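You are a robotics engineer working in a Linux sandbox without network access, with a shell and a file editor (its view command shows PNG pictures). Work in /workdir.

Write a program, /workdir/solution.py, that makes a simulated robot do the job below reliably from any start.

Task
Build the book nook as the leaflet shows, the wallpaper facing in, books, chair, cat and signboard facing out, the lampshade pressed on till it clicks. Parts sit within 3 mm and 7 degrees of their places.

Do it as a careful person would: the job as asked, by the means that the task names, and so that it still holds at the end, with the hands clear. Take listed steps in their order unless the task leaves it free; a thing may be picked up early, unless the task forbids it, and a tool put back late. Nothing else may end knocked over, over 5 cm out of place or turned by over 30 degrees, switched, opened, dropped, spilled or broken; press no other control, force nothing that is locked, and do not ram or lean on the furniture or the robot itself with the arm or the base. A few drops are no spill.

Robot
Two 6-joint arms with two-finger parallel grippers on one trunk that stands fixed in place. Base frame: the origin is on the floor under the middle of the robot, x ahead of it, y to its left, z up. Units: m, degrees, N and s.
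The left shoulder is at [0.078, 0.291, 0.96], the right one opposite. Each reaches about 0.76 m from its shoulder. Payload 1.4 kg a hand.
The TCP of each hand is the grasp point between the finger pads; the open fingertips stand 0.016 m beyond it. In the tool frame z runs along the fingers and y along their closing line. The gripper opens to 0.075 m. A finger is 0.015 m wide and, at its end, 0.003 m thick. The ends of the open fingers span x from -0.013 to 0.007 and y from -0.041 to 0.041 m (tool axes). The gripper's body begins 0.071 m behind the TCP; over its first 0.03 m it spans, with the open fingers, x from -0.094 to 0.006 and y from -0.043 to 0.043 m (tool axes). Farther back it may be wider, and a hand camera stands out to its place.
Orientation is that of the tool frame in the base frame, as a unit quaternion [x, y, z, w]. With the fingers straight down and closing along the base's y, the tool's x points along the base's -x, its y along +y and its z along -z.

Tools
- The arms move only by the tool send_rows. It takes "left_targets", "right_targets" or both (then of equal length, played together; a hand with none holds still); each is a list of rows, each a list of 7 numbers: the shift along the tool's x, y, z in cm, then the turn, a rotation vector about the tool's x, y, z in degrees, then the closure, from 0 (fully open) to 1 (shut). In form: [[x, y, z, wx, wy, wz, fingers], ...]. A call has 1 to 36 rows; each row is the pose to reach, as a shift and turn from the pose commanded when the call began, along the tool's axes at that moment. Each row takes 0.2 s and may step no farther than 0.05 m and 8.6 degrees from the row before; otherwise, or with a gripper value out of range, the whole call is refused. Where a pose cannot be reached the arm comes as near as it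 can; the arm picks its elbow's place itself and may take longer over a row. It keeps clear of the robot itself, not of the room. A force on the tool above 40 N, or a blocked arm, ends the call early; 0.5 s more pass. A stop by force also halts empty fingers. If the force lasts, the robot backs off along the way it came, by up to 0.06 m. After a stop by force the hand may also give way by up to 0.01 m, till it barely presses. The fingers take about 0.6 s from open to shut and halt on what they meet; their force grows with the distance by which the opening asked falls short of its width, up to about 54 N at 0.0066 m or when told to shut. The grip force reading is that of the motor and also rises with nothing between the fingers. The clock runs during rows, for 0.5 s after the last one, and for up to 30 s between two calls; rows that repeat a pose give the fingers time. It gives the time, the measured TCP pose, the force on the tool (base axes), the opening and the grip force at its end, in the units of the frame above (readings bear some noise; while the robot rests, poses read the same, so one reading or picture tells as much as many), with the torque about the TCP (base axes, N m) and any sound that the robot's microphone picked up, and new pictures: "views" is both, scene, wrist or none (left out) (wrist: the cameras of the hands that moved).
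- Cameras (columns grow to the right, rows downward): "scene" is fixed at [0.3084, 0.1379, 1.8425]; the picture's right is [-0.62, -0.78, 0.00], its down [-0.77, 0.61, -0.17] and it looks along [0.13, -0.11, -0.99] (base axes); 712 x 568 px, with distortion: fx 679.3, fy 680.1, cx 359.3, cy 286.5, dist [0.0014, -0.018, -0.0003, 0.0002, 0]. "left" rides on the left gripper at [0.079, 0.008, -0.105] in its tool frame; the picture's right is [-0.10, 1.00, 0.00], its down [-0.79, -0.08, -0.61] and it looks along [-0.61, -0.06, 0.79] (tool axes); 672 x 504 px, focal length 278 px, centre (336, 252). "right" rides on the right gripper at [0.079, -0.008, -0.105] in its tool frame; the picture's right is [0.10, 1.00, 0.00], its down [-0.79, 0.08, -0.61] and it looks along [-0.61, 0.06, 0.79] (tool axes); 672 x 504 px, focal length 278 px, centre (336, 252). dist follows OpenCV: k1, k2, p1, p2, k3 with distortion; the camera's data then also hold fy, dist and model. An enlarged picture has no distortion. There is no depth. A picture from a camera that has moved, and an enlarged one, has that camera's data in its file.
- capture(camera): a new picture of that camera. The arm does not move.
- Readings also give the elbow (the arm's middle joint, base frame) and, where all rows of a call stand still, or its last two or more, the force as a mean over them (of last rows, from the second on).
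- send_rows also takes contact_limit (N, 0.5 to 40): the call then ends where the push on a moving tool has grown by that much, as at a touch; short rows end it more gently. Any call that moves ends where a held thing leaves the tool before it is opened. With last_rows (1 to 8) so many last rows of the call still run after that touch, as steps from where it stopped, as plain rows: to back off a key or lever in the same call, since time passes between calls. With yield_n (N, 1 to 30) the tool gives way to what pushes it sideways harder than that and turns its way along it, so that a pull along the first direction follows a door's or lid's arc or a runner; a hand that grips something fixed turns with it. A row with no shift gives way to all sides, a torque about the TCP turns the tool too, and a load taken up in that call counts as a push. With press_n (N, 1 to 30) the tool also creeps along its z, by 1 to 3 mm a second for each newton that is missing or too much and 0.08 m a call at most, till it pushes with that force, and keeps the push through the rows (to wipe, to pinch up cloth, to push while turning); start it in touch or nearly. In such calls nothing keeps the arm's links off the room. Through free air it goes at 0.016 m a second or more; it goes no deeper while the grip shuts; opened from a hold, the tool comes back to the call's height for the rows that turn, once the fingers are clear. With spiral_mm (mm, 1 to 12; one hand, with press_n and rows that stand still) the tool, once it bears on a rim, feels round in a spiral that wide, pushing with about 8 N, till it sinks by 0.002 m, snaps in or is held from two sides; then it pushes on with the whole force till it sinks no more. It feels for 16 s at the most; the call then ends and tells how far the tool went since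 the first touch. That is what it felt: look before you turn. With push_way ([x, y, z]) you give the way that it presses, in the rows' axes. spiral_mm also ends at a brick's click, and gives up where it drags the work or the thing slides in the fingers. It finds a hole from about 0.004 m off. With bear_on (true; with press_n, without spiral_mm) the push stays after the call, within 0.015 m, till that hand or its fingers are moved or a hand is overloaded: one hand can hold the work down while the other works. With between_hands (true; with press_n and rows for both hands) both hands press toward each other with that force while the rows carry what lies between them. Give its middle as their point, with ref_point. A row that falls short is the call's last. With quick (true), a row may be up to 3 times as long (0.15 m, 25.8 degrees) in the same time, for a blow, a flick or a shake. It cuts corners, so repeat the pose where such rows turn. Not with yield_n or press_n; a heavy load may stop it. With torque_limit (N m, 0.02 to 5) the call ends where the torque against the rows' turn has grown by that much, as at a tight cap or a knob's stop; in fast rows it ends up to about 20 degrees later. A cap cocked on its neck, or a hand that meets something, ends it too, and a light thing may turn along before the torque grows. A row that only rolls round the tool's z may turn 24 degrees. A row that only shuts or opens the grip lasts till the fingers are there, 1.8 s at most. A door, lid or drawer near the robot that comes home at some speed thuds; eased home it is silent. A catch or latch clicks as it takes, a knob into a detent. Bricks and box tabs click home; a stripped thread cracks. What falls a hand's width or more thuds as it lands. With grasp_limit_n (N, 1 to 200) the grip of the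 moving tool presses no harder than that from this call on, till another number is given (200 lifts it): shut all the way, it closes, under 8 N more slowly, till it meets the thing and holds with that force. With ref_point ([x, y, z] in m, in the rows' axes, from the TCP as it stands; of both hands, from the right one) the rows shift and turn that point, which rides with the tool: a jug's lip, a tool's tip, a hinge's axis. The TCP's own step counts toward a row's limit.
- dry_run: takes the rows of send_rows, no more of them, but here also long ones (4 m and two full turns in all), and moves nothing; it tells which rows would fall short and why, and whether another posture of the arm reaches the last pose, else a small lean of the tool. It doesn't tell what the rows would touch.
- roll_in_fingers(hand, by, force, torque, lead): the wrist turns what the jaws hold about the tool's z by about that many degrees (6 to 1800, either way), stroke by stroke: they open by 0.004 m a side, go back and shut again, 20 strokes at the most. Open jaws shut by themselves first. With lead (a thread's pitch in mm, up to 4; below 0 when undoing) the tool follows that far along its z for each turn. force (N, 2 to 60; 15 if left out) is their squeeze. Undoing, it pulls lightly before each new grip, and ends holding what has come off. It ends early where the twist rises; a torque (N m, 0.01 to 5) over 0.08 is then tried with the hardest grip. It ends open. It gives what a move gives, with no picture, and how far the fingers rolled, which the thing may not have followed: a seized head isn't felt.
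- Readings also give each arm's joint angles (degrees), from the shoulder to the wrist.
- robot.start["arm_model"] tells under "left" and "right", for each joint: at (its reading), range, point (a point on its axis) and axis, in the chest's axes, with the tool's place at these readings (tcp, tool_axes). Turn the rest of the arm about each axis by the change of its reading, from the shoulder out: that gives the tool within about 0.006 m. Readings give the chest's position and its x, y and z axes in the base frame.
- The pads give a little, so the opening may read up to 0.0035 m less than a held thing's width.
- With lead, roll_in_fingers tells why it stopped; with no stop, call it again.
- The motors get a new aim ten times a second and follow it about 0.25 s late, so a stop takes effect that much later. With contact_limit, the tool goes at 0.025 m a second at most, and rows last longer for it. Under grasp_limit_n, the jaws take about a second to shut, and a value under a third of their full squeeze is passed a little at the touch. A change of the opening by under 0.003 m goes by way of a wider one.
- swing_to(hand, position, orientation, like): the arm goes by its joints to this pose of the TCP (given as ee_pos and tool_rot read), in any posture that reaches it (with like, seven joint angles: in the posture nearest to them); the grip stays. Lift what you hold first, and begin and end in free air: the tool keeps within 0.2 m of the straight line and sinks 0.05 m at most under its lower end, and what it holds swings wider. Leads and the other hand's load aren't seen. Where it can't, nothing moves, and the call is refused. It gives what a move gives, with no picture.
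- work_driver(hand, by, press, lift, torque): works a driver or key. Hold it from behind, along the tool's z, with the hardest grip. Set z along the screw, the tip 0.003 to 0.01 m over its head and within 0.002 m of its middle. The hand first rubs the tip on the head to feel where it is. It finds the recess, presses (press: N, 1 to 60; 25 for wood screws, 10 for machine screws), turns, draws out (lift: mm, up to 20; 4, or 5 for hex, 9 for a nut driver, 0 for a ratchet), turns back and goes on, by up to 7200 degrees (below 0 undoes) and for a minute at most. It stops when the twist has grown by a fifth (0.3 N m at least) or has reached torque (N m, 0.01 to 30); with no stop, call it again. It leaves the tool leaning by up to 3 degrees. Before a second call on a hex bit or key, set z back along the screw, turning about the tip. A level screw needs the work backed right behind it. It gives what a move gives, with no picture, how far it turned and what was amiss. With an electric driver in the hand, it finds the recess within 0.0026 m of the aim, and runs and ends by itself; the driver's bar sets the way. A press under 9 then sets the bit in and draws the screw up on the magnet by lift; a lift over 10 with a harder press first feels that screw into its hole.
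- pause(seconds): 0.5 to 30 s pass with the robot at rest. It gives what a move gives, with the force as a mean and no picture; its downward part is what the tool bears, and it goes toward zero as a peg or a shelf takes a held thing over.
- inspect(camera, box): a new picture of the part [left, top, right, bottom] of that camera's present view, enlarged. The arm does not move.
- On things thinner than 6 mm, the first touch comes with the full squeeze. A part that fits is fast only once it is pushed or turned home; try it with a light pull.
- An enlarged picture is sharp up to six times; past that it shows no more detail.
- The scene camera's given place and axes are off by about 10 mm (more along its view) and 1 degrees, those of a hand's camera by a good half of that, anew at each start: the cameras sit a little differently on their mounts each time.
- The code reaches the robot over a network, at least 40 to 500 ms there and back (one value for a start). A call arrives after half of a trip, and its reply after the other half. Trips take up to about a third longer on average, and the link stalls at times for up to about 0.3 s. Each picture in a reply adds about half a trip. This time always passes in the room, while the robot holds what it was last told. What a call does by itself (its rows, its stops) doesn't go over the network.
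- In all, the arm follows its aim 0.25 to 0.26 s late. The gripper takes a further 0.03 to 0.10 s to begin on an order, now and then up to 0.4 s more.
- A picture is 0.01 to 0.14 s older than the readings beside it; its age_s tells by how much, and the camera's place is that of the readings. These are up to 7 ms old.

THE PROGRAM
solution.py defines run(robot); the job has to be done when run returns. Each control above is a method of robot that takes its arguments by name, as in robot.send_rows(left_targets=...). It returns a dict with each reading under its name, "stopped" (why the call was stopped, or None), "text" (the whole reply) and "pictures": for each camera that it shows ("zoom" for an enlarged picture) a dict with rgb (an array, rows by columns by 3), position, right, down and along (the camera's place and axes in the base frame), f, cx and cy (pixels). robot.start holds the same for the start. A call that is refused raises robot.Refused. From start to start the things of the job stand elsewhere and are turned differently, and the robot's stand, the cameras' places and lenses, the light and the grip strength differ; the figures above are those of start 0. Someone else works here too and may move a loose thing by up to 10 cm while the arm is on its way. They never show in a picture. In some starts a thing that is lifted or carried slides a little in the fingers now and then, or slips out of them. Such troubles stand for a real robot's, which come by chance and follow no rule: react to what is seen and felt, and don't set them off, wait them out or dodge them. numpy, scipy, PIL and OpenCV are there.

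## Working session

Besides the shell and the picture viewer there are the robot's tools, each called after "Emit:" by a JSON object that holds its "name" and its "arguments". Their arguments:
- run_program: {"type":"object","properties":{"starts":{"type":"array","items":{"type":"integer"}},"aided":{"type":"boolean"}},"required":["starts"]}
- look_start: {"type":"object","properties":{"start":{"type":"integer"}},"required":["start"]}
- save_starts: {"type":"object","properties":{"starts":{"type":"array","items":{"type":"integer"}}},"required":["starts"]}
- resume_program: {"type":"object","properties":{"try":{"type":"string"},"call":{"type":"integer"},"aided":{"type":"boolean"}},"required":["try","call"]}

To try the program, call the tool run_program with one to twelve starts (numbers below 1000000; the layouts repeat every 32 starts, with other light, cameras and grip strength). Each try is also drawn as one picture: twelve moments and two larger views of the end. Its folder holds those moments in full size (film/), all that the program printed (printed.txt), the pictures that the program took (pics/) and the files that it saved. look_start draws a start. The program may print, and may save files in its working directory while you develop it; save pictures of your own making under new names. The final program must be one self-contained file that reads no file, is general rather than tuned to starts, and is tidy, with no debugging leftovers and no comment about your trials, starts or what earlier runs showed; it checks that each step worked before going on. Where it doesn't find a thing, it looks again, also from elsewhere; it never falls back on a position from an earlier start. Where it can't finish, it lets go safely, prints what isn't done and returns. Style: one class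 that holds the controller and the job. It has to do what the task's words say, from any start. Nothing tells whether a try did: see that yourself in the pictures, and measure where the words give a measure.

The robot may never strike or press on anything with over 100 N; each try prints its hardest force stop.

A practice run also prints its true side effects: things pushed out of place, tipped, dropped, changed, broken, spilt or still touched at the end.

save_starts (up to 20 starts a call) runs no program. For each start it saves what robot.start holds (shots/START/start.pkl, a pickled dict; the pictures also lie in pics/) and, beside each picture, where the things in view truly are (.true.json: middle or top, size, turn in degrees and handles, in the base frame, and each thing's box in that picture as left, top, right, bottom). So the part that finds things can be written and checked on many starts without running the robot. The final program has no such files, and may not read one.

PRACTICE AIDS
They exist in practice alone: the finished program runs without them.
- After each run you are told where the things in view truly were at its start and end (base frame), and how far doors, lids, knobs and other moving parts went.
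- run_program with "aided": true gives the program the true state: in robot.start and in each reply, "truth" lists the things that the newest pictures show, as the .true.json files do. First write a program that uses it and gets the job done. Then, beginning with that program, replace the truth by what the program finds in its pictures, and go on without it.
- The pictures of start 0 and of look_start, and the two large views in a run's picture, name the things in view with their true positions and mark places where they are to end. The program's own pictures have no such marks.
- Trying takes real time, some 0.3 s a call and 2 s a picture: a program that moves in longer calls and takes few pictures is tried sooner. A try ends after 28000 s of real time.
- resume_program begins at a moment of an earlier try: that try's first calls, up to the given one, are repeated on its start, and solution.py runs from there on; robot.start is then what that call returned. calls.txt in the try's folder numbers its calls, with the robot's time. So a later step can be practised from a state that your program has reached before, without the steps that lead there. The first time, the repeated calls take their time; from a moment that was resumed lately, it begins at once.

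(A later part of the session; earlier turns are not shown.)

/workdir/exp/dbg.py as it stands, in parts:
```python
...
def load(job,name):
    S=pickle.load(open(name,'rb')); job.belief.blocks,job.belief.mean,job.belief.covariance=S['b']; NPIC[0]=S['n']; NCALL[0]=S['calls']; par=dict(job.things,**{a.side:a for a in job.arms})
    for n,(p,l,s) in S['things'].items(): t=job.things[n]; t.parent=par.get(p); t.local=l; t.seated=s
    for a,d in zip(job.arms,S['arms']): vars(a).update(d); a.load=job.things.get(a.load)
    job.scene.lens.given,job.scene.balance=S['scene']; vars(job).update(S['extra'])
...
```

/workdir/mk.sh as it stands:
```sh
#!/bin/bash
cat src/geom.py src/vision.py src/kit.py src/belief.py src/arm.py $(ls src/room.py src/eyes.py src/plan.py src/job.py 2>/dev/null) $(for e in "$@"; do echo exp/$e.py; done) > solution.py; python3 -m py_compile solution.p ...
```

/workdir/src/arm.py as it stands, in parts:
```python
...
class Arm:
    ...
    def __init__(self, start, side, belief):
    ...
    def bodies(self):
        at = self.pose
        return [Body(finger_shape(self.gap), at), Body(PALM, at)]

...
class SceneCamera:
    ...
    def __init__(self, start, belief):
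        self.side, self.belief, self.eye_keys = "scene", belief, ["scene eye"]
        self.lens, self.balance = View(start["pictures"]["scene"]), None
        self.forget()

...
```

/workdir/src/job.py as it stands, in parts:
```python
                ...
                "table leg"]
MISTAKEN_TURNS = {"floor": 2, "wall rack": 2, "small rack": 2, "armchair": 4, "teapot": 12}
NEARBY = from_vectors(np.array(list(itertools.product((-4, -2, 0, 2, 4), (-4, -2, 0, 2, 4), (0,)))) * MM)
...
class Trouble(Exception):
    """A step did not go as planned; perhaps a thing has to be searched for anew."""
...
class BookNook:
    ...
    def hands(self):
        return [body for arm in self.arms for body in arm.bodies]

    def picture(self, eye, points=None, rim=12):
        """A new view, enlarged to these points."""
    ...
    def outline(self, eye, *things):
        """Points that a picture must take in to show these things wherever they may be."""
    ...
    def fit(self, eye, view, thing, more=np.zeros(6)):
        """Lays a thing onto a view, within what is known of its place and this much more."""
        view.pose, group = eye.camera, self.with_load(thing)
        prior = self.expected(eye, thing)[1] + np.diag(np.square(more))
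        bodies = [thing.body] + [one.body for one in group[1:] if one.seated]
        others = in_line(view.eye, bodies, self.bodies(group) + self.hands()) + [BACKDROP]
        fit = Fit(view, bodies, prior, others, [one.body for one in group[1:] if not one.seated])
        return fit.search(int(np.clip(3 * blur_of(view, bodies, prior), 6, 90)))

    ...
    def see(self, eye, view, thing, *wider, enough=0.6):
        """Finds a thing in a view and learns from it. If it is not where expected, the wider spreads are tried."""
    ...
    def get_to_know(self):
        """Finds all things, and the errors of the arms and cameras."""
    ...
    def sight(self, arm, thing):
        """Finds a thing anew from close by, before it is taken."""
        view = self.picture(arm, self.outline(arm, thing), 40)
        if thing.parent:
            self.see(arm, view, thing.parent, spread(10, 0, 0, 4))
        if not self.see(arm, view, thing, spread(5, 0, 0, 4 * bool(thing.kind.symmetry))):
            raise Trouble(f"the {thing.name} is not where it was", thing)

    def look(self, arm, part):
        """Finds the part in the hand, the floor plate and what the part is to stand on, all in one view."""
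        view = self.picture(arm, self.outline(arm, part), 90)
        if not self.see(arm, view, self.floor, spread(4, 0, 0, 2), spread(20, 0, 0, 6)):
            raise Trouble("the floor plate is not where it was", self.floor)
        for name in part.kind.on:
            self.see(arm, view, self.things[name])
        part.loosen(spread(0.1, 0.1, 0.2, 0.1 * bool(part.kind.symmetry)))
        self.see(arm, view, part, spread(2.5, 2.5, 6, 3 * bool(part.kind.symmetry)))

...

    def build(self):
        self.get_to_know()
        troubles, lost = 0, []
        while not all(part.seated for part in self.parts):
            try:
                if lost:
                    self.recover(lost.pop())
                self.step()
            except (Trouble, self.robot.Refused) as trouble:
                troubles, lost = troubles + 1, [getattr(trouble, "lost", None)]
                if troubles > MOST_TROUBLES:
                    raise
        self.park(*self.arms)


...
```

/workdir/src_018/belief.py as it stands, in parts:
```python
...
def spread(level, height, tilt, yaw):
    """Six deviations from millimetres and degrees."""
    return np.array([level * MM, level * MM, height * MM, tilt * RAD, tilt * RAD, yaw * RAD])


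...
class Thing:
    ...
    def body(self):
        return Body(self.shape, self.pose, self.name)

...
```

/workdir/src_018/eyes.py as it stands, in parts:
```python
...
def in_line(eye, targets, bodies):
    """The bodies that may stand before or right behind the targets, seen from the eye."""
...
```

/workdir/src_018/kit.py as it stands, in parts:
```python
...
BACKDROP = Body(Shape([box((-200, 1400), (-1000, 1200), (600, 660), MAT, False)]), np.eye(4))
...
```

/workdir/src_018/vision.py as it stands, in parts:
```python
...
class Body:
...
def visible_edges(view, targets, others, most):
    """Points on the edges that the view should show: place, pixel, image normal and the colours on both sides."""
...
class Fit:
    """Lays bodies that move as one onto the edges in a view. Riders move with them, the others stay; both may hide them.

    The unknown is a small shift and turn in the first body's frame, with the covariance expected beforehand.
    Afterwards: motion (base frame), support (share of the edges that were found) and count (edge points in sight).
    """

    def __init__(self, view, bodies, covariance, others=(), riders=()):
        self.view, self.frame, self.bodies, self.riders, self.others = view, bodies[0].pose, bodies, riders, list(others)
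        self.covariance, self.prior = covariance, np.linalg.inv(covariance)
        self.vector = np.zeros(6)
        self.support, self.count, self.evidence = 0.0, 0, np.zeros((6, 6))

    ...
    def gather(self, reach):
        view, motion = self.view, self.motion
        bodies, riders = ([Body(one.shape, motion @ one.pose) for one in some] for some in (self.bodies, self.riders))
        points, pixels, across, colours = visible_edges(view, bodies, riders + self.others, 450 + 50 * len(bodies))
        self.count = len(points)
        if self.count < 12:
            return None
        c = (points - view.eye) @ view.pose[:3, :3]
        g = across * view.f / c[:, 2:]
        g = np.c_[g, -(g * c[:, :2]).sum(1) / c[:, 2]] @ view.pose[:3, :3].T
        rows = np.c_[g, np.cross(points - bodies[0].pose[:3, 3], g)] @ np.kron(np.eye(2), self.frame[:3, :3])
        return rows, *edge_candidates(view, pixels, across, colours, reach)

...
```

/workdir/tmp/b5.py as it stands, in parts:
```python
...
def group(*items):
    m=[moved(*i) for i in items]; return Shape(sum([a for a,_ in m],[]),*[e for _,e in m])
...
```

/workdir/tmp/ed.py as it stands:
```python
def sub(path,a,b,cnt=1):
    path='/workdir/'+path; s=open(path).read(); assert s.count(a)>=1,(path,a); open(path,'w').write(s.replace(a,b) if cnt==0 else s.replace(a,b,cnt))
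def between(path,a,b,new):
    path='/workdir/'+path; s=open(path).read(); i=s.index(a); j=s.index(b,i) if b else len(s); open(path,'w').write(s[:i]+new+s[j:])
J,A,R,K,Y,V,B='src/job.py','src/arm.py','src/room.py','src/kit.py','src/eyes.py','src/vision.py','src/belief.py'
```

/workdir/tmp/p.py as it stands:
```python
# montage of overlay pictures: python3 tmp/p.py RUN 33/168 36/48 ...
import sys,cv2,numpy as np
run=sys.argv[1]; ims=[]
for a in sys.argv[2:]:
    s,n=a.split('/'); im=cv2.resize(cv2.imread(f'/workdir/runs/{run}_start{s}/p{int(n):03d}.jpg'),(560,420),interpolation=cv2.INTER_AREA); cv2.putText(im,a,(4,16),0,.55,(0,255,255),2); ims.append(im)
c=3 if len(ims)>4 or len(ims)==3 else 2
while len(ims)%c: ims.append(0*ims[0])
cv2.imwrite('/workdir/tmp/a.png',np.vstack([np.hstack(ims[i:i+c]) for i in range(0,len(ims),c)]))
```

```bash
cd /workdir && cat > tmp/e.py <<'EOF'
exec(open('/workdir/tmp/ed.py').read())
sub(V,'''Lays bodies that move as one onto the edges in a view. Riders move with them, the others stay; both may hide them.''','''Lays bodies that move as one onto the edges in a view. The others stay, and may hide them.''')
sub(V,'''    def __init__(self, view, bodies, covariance, others=(), riders=()):
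        self.view, self.frame, self.bodies, self.riders, self.others = view, bodies[0].pose, bodies, riders, list(others)
''','''    def __init__(self, view, bodies, covariance, others=()):
        self.view, self.frame, self.bodies, self.others = view, bodies[0].pose, bodies, others
''')
sub(V,'''        bodies, riders = ([Body(one.shape, motion @ one.pose) for one in some] for some in (self.bodies, self.riders))
        points, pixels, across, colours = visible_edges(view, bodies, riders + self.others, 450 + 50 * len(bodies))
''','''        bodies = [Body(body.shape, motion @ body.pose) for body in self.bodies]
        points, pixels, across, colours = visible_edges(view, bodies, self.others, 450 + 50 * len(bodies))
''')
sub(J,'''        bodies = [thing.body] + [one.body for one in group[1:] if one.seated]
        others = in_line(view.eye, bodies, self.bodies(group) + self.hands()) + [BACKDROP]
        fit = Fit(view, bodies, prior, others, [one.body for one in group[1:] if not one.seated])
''','''        bodies = [one.body for one in group]
        fit = Fit(view, bodies, prior, in_line(view.eye, bodies, self.bodies(group) + self.hands()) + [BACKDROP])
''')
between(J,'''        view = self.picture(arm, self.outline(arm, thing), 40)
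        if thing.parent:''','''    def look(self''','''        view, base = self.picture(arm, self.outline(arm, thing), 40), thing.parent or thing
        if not self.see(arm, view, base, spread(5, 0, 0, 4 * bool(base.kind.symmetry))):
            raise Trouble(f"the {base.name} is not where it was", base)
        if thing.parent:
            self.see(arm, view, thing)

''')
sub(J,'"wall rack": 2,','"wall rack": 4,')
sub(J,'''    def build(self):
        self.get_to_know()
''','''    def build(self):
        self.get_to_know()
        self.work()

    def work(self):
''')
EOF
python3 tmp/e.py
cat > exp/res.py <<'EOF'

def resume(robot,start,state):
    """A job as it stood at a saved moment."""
    now=robot.start
    class R:
        Refused=robot.Refused
        def __getattr__(s,n): return getattr(robot,n)
    r=R(); r.start=pickle.load(open(f'/workdir/shots/{start}/start.pkl','rb'))
    job=BookNook(r); fresh=[dict(vars(a)) for a in job.arms]; load(job,state)
    for a,d in zip(job.arms,fresh):
        for k in list(vars(a)):
            if k not in d: delattr(a,k)
    return job
def go_on(start,state,prep=None):
    global _run
    def _run(robot):
        job=resume(robot,start,state)
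        if prep: prep(job)
        job.work()
EOF
cat > exp/e12.py <<'EOF'
MOST_TROUBLES=2
go_on(33,'/workdir/runs/018_start33/s0417.pkl')
EOF
./mk.sh dbg res e12
```

```text
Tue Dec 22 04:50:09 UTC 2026
```

Emit:
{"name": "resume_program", "arguments": {"try": "018_start33", "call": 417}}

```text
start 33: the program ran to its end; ended at 982 s after 43 calls; force stops 0; side effects: none; picture: runs/024_start33/film.png
truly, at the start (base frame, m): model floor middle [0.587, -0.024, 0.75], turned -175.0 degrees; model bookshelf middle [0.547, -0.266, 0.757], turned 98.0 degrees; model bookshelf middle [0.644, -0.391, 0.757], turned -79.0 degrees; model bookshelf middle [0.425, -0.265, 0.757], turned 107.0 degrees; model armchair middle [0.542, -0.163, 0.761], turned 114.0 degrees; model pot plant middle [0.559, -0.369, 0.752], turned 11.0 degrees; model lamp stand middle [0.443, -0.183, 0.773], turned -131.0 degrees; model footstool middle [0.391, -0.207, 0.747], turned -74.0 degrees; model table leg middle [0.427, -0.412, 0.754], turned -176.0 degrees; model table disc middle [0.42, -0.359, 0.747], turned -32.0 degrees; model teapot middle [0.49, -0.347, 0.748], turned -160.0 degrees; model window wall middle [0.659, 0.217, 0.809], turned -92.0 degrees; model picture wall middle [0.617, 0.218, 0.813], turned -92.0 degrees; model clock wall middle [0.575, 0.22, 0.813], turned -92.0 degrees; model signboard middle [0.452, 0.286, 0.762], turned -80.0 degrees; model railing middle [0.471, 0.182, 0.762], turned -80.0 degrees
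truly, at the end (base frame, m): model floor middle [0.425, -0.035, 0.75], turned -84.0 degrees; model bookshelf middle [0.503, 0.018, 0.756], turned -84.0 degrees; model bookshelf middle [0.436, 0.011, 0.765], turned -73.0 degrees; model bookshelf middle [0.461, 0.035, 0.775], turned -72.0 degrees; model armchair middle [0.44, -0.054, 0.776], turned -84.0 degrees; model pot plant middle [0.703, 0.019, 0.748], turned 9.0 degrees; model lamp stand middle [0.482, -0.131, 0.754], turned 65.0 degrees; model footstool middle [0.402, -0.061, 0.765], turned 50.0 degrees; model table leg middle [0.421, -0.022, 0.763], turned -131.0 degrees; model table disc middle [0.395, -0.03, 0.762], turned -46.0 degrees; model teapot middle [0.39, 0.008, 0.762], turned -12.0 degrees; model window wall middle [0.047, 0.765, 0.527], turned -178.0 degrees; model picture wall middle [0.599, 0.248, 0.813], turned -34.0 degrees; model clock wall middle [0.576, 0.214, 0.813], turned -34.0 degrees; model signboard middle [0.452, 0.286, 0.762], turned -80.0 degrees; model railing middle [0.369, -0.078, 0.763], turned -84.0 degrees
imensions (has 0, gufunc core with signature (n?,k),(k,m?)->(n?,m?) requires 1)

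seated 13
```

```bash
cd /workdir; ls runs | tail -3; cut -c1-190 runs/024_start33/log.txt | head -70
```

```text
022_start38
022_start43
024_start33
> take left window wall lean 30 head 0 skew 0 [611.8 290.6 755.  -33.1] t0 c417 cpu3
      fit p168 l wall rack 0.86 n386 d [ 0.   0.5 -2.1  0.1  0.4 -0.3] sd [2.1 1.8 1.4 0.2 0.2 0.3] 0.4s
      fit p168 l window wall 0.96 n83 d [-0.07  0.21 -0.15  0.09  0.13  0.  ] sd [0.5 0.4 0.3 0.5 0.5 0.3] 0.1s
      fit p169 l window wall 1.00 n82 d [-0.7 -0.4 -1.3 -0.   0.2 -0. ] sd [1.2 1.  1.3 0.2 0.2 0.1] 0.1s
      fit p170 l window wall 0.96 n74 d [-0.4  0.3 -0.6  0.   0.1  0.3] sd [1.  1.1 0.9 0.9 1.2 0.9] 0.3s
> mount window wall gap 3.9 in hand [ -51.     0.3 -103.2    0.1   29.9    0.3] t842 c424 cpu4
      fit p171 l floor 0.26 n466 d [ 0.   0.7  1.1 -0.  -0.1  0.3] sd [1.2 1.4 1.1 0.2 0.2 0.2] 0.4s
      fit p171 l floor 0.28 n452 d [-0.1  1.   1.4 -0.1 -0.1  0.2] sd [4.2 4.2 1.1 0.2 0.2 2. ] 0.3s
      fit p171 l floor 0.28 n464 d [ 0.3  0.6  0.9 -0.1 -0.   0.2] sd [20.  20.1  1.1  0.2  0.2  6. ] 0.5s
!! TROUBLE the floor plate is not where it was t850 c426 p171
> review t853 c427 cpu6
      fit p173 s floor 0.46 n716 d [-0.04 -0.34  0.09 -0.02  0.01 -0.01] sd [5.5 5.6 0.7 0.1 0.1 3.7] 0.5s
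      fit p173 s floor 0.28 n622 d [-0.15  0.46  0.39  0.01 -0.01  0.03] sd [5.5 5.6 0.7 0.1 0.1 3.7] 0.4s
    recognise floor 0.858 [417.  -32.  755.  -83.2]
      fit p174 s floor 0.12 n691 d [ 0.7 -0.5 -0.1  0.  -0.   5.6] sd [5.6 5.5 0.7 0.1 0.1 3.7] 0.4s
      fit p174 s floor 0.14 n681 d [ 2.7 -5.5 -0.1  0.   0.   2. ] sd [5.6 5.5 0.7 0.1 0.1 3.7] 0.3s
    recognise floor 0.355 [ 433.2  -64.6  755.  -176.9]
      fit p173 s floor 0.47 n717 d [ 0.03 -0.03  0.13 -0.03  0.   -0.01] sd [5.5 5.6 0.7 0.1 0.1 3.7] 0.4s
  > explore [] t862 c432 cpu15
> mount window wall gap 3.9 in hand [ -51.     0.3 -103.2    0.1   29.9    0.3] t862 c432 cpu15
      fit p175 l floor 0.26 n492 d [ 1.7 -0.4  1.8  0.  -0.2  0.1] sd [1.2 1.4 1.2 0.2 0.2 0.2] 0.2s
      fit p175 l floor 0.26 n493 d [ 1.6 -0.6  1.8  0.2 -0.3  0.4] sd [4.2 4.2 1.2 0.2 0.2 2. ] 0.4s
      fit p175 l floor 0.27 n509 d [ 1.9 -0.4  1.8 -0.1 -0.  -0. ] sd [20.  20.   1.2  0.2  0.2  6. ] 0.6s
!! TROUBLE the floor plate is not where it was t881 c435 p175
> review t884 c436 cpu16
      fit p177 s floor 0.18 n720 d [-0.1  4.7 -0.1  0.   0.   2.9] sd [5.6 5.5 0.6 0.1 0.1 3.7] 0.5s
      fit p177 s floor 0.19 n672 d [ 0.1 -4.5 -0.2  0.  -0.   2.9] sd [5.6 5.5 0.6 0.1 0.1 3.7] 0.5s
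    recognise floor 0.437 [433.5 -45.3 755.    6.8]
  > explore ['floor'] t894 c440 cpu23
      call 441 None ['heard: thud']
> mount window wall gap 74.9 in hand [ -51.     0.3 -103.2    0.1   29.9    0.3] t982 c460 cpu44
Traceback                         ~~~~~~~~~^^^^^^
  File "solution.py", line 1511, in seat
    return self.floor.pose @ shift(*np.mean(shifts or [np.zeros(3)], 0)[:2]) @ part.kind.seat
           ^^^^^^^^^^^^^^^
  File "solution.py", line 738, in pose
    return self.parent.pose @ self.relative if self.parent else self.relative
                                                                ^^^^^^^^^^^^^
  File "solution.py", line 734, in relative
    return self.local @ from_vector(self.belief[self.name])
           ~~~~~~~~~~~^~~~~~~~~~~~~~~~~~~~~~~~~~~~~~~~~~~~~
ValueError: matmul: Input operand 0 does not have enough dimensions (has 0, gufunc core with signature (n?,k),(k,m?)->(n?,m?) requires 1)

END t982 c460 p185 cpu44 ['window wall', 'picture wall', 'clock wall', 'back beam', 'front beam', 'signboard']
```

View /workdir/runs/024_start33/film.png

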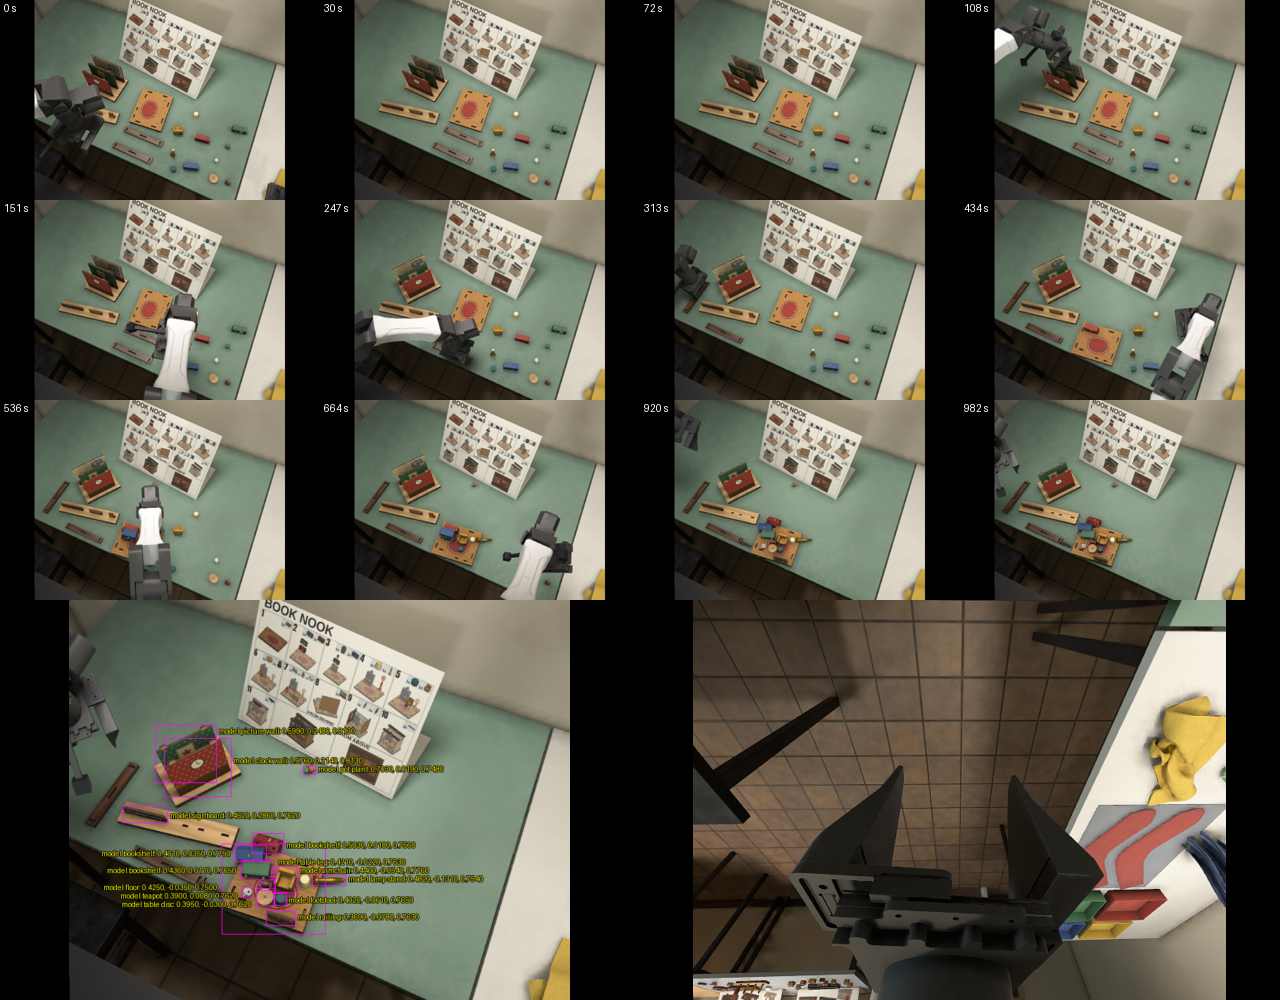

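```bash
cd /workdir && python3 tmp/p.py 024 33/168 33/170 33/171 33/173 && python3 - <<'EOF'
import cv2
im=cv2.imread('/workdir/runs/024_start33/p171.jpg'); cv2.imwrite('/workdir/tmp/b.png',cv2.resize(im,None,fx=1.6,fy=1.6,interpolation=cv2.INTER_CUBIC))
EOF
```

```text
(no output)
```

View /workdir/tmp/a.png

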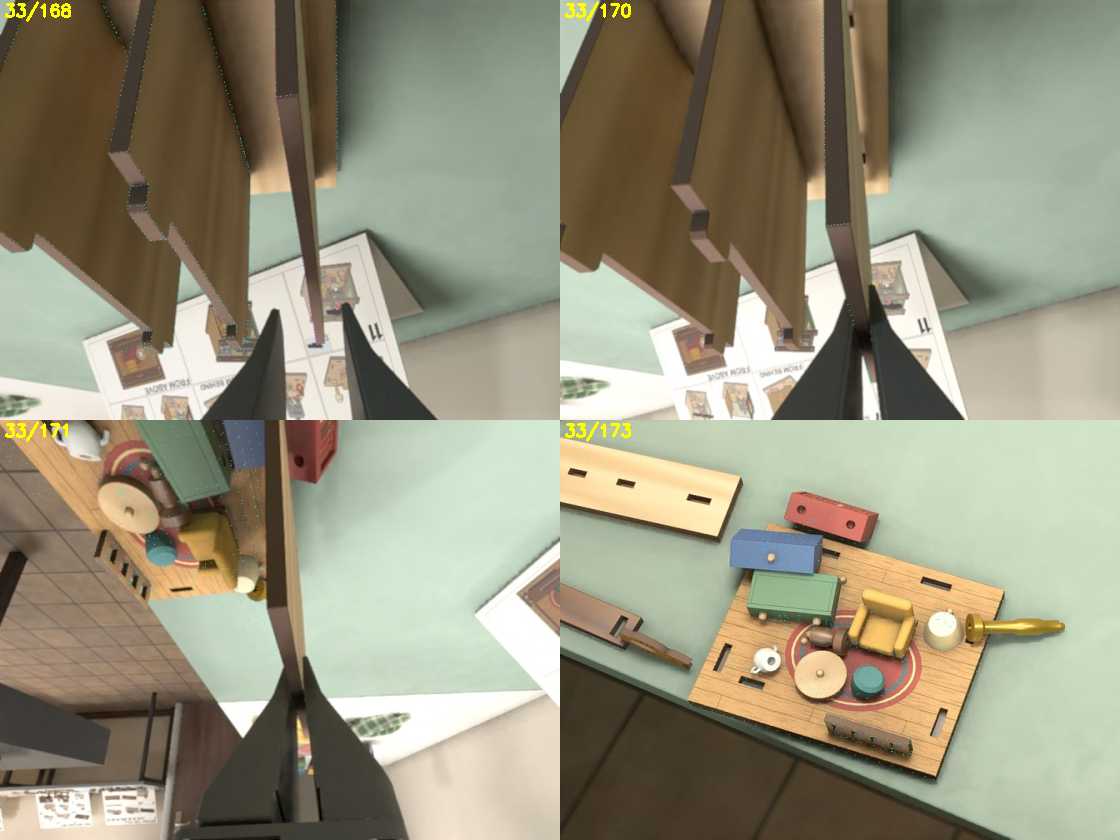

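```bash
cd /workdir && ls runs/024_start33/film runs/018_start33/film; diff <(head -417 runs/024_start33/calls.txt) <(head -417 runs/018_start33/calls.txt) | head -20; python3 - <<'EOF'
import cv2,glob,numpy as np
out=[]
for r in ('018','024'):
    fs=sorted(glob.glob(f'/workdir/runs/{r}_start33/film/*'))
    row=[]
    for f in fs[7:11]:
        im=cv2.imread(f); h,w=im.shape[:2]; c=cv2.resize(im[int(h*.5):int(h*.9),int(w*.25):int(w*.65)],(400,320),interpolation=cv2.INTER_CUBIC); cv2.putText(c,r+' '+f.split('/')[-1],(4,16),0,.5,(0,255,255),1); row.append(c)
    out.append(np.hstack(row))
cv2.imwrite('/workdir/tmp/a.png',np.vstack(out))
EOF
```

```text
runs/018_start33/film:
00_0s.png
01_31s.png
02_66s.png
03_98s.png
04_143s.png
05_192s.png
06_280s.png
07_350s.png
08_435s.png
09_540s.png
10_706s.png
11_848s.png

runs/024_start33/film:
00_0s.png
01_30s.png
02_72s.png
03_108s.png
04_151s.png
05_247s.png
06_313s.png
07_434s.png
08_536s.png
09_664s.png
10_920s.png
11_982s.png
3,417c3,417
< 3 8.7 s swing_to
< 4 13.1 s send_rows
< 5 13.2 s inspect
< 6 15.9 s inspect
< 7 20.6 s inspect
< 8 24.0 s inspect
< 9 24.5 s inspect
< 10 30.4 s inspect
< 11 36.8 s inspect
< 12 41.5 s inspect
< 13 45.4 s inspect
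< 14 51.4 s inspect
< 15 58.9 s inspect
< 16 65.2 s inspect
< 17 66.5 s inspect
< 18 67.9 s inspect
< 19 71.9 s inspect
< 20 78.2 s inspect
< 21 79.7 s inspect
```

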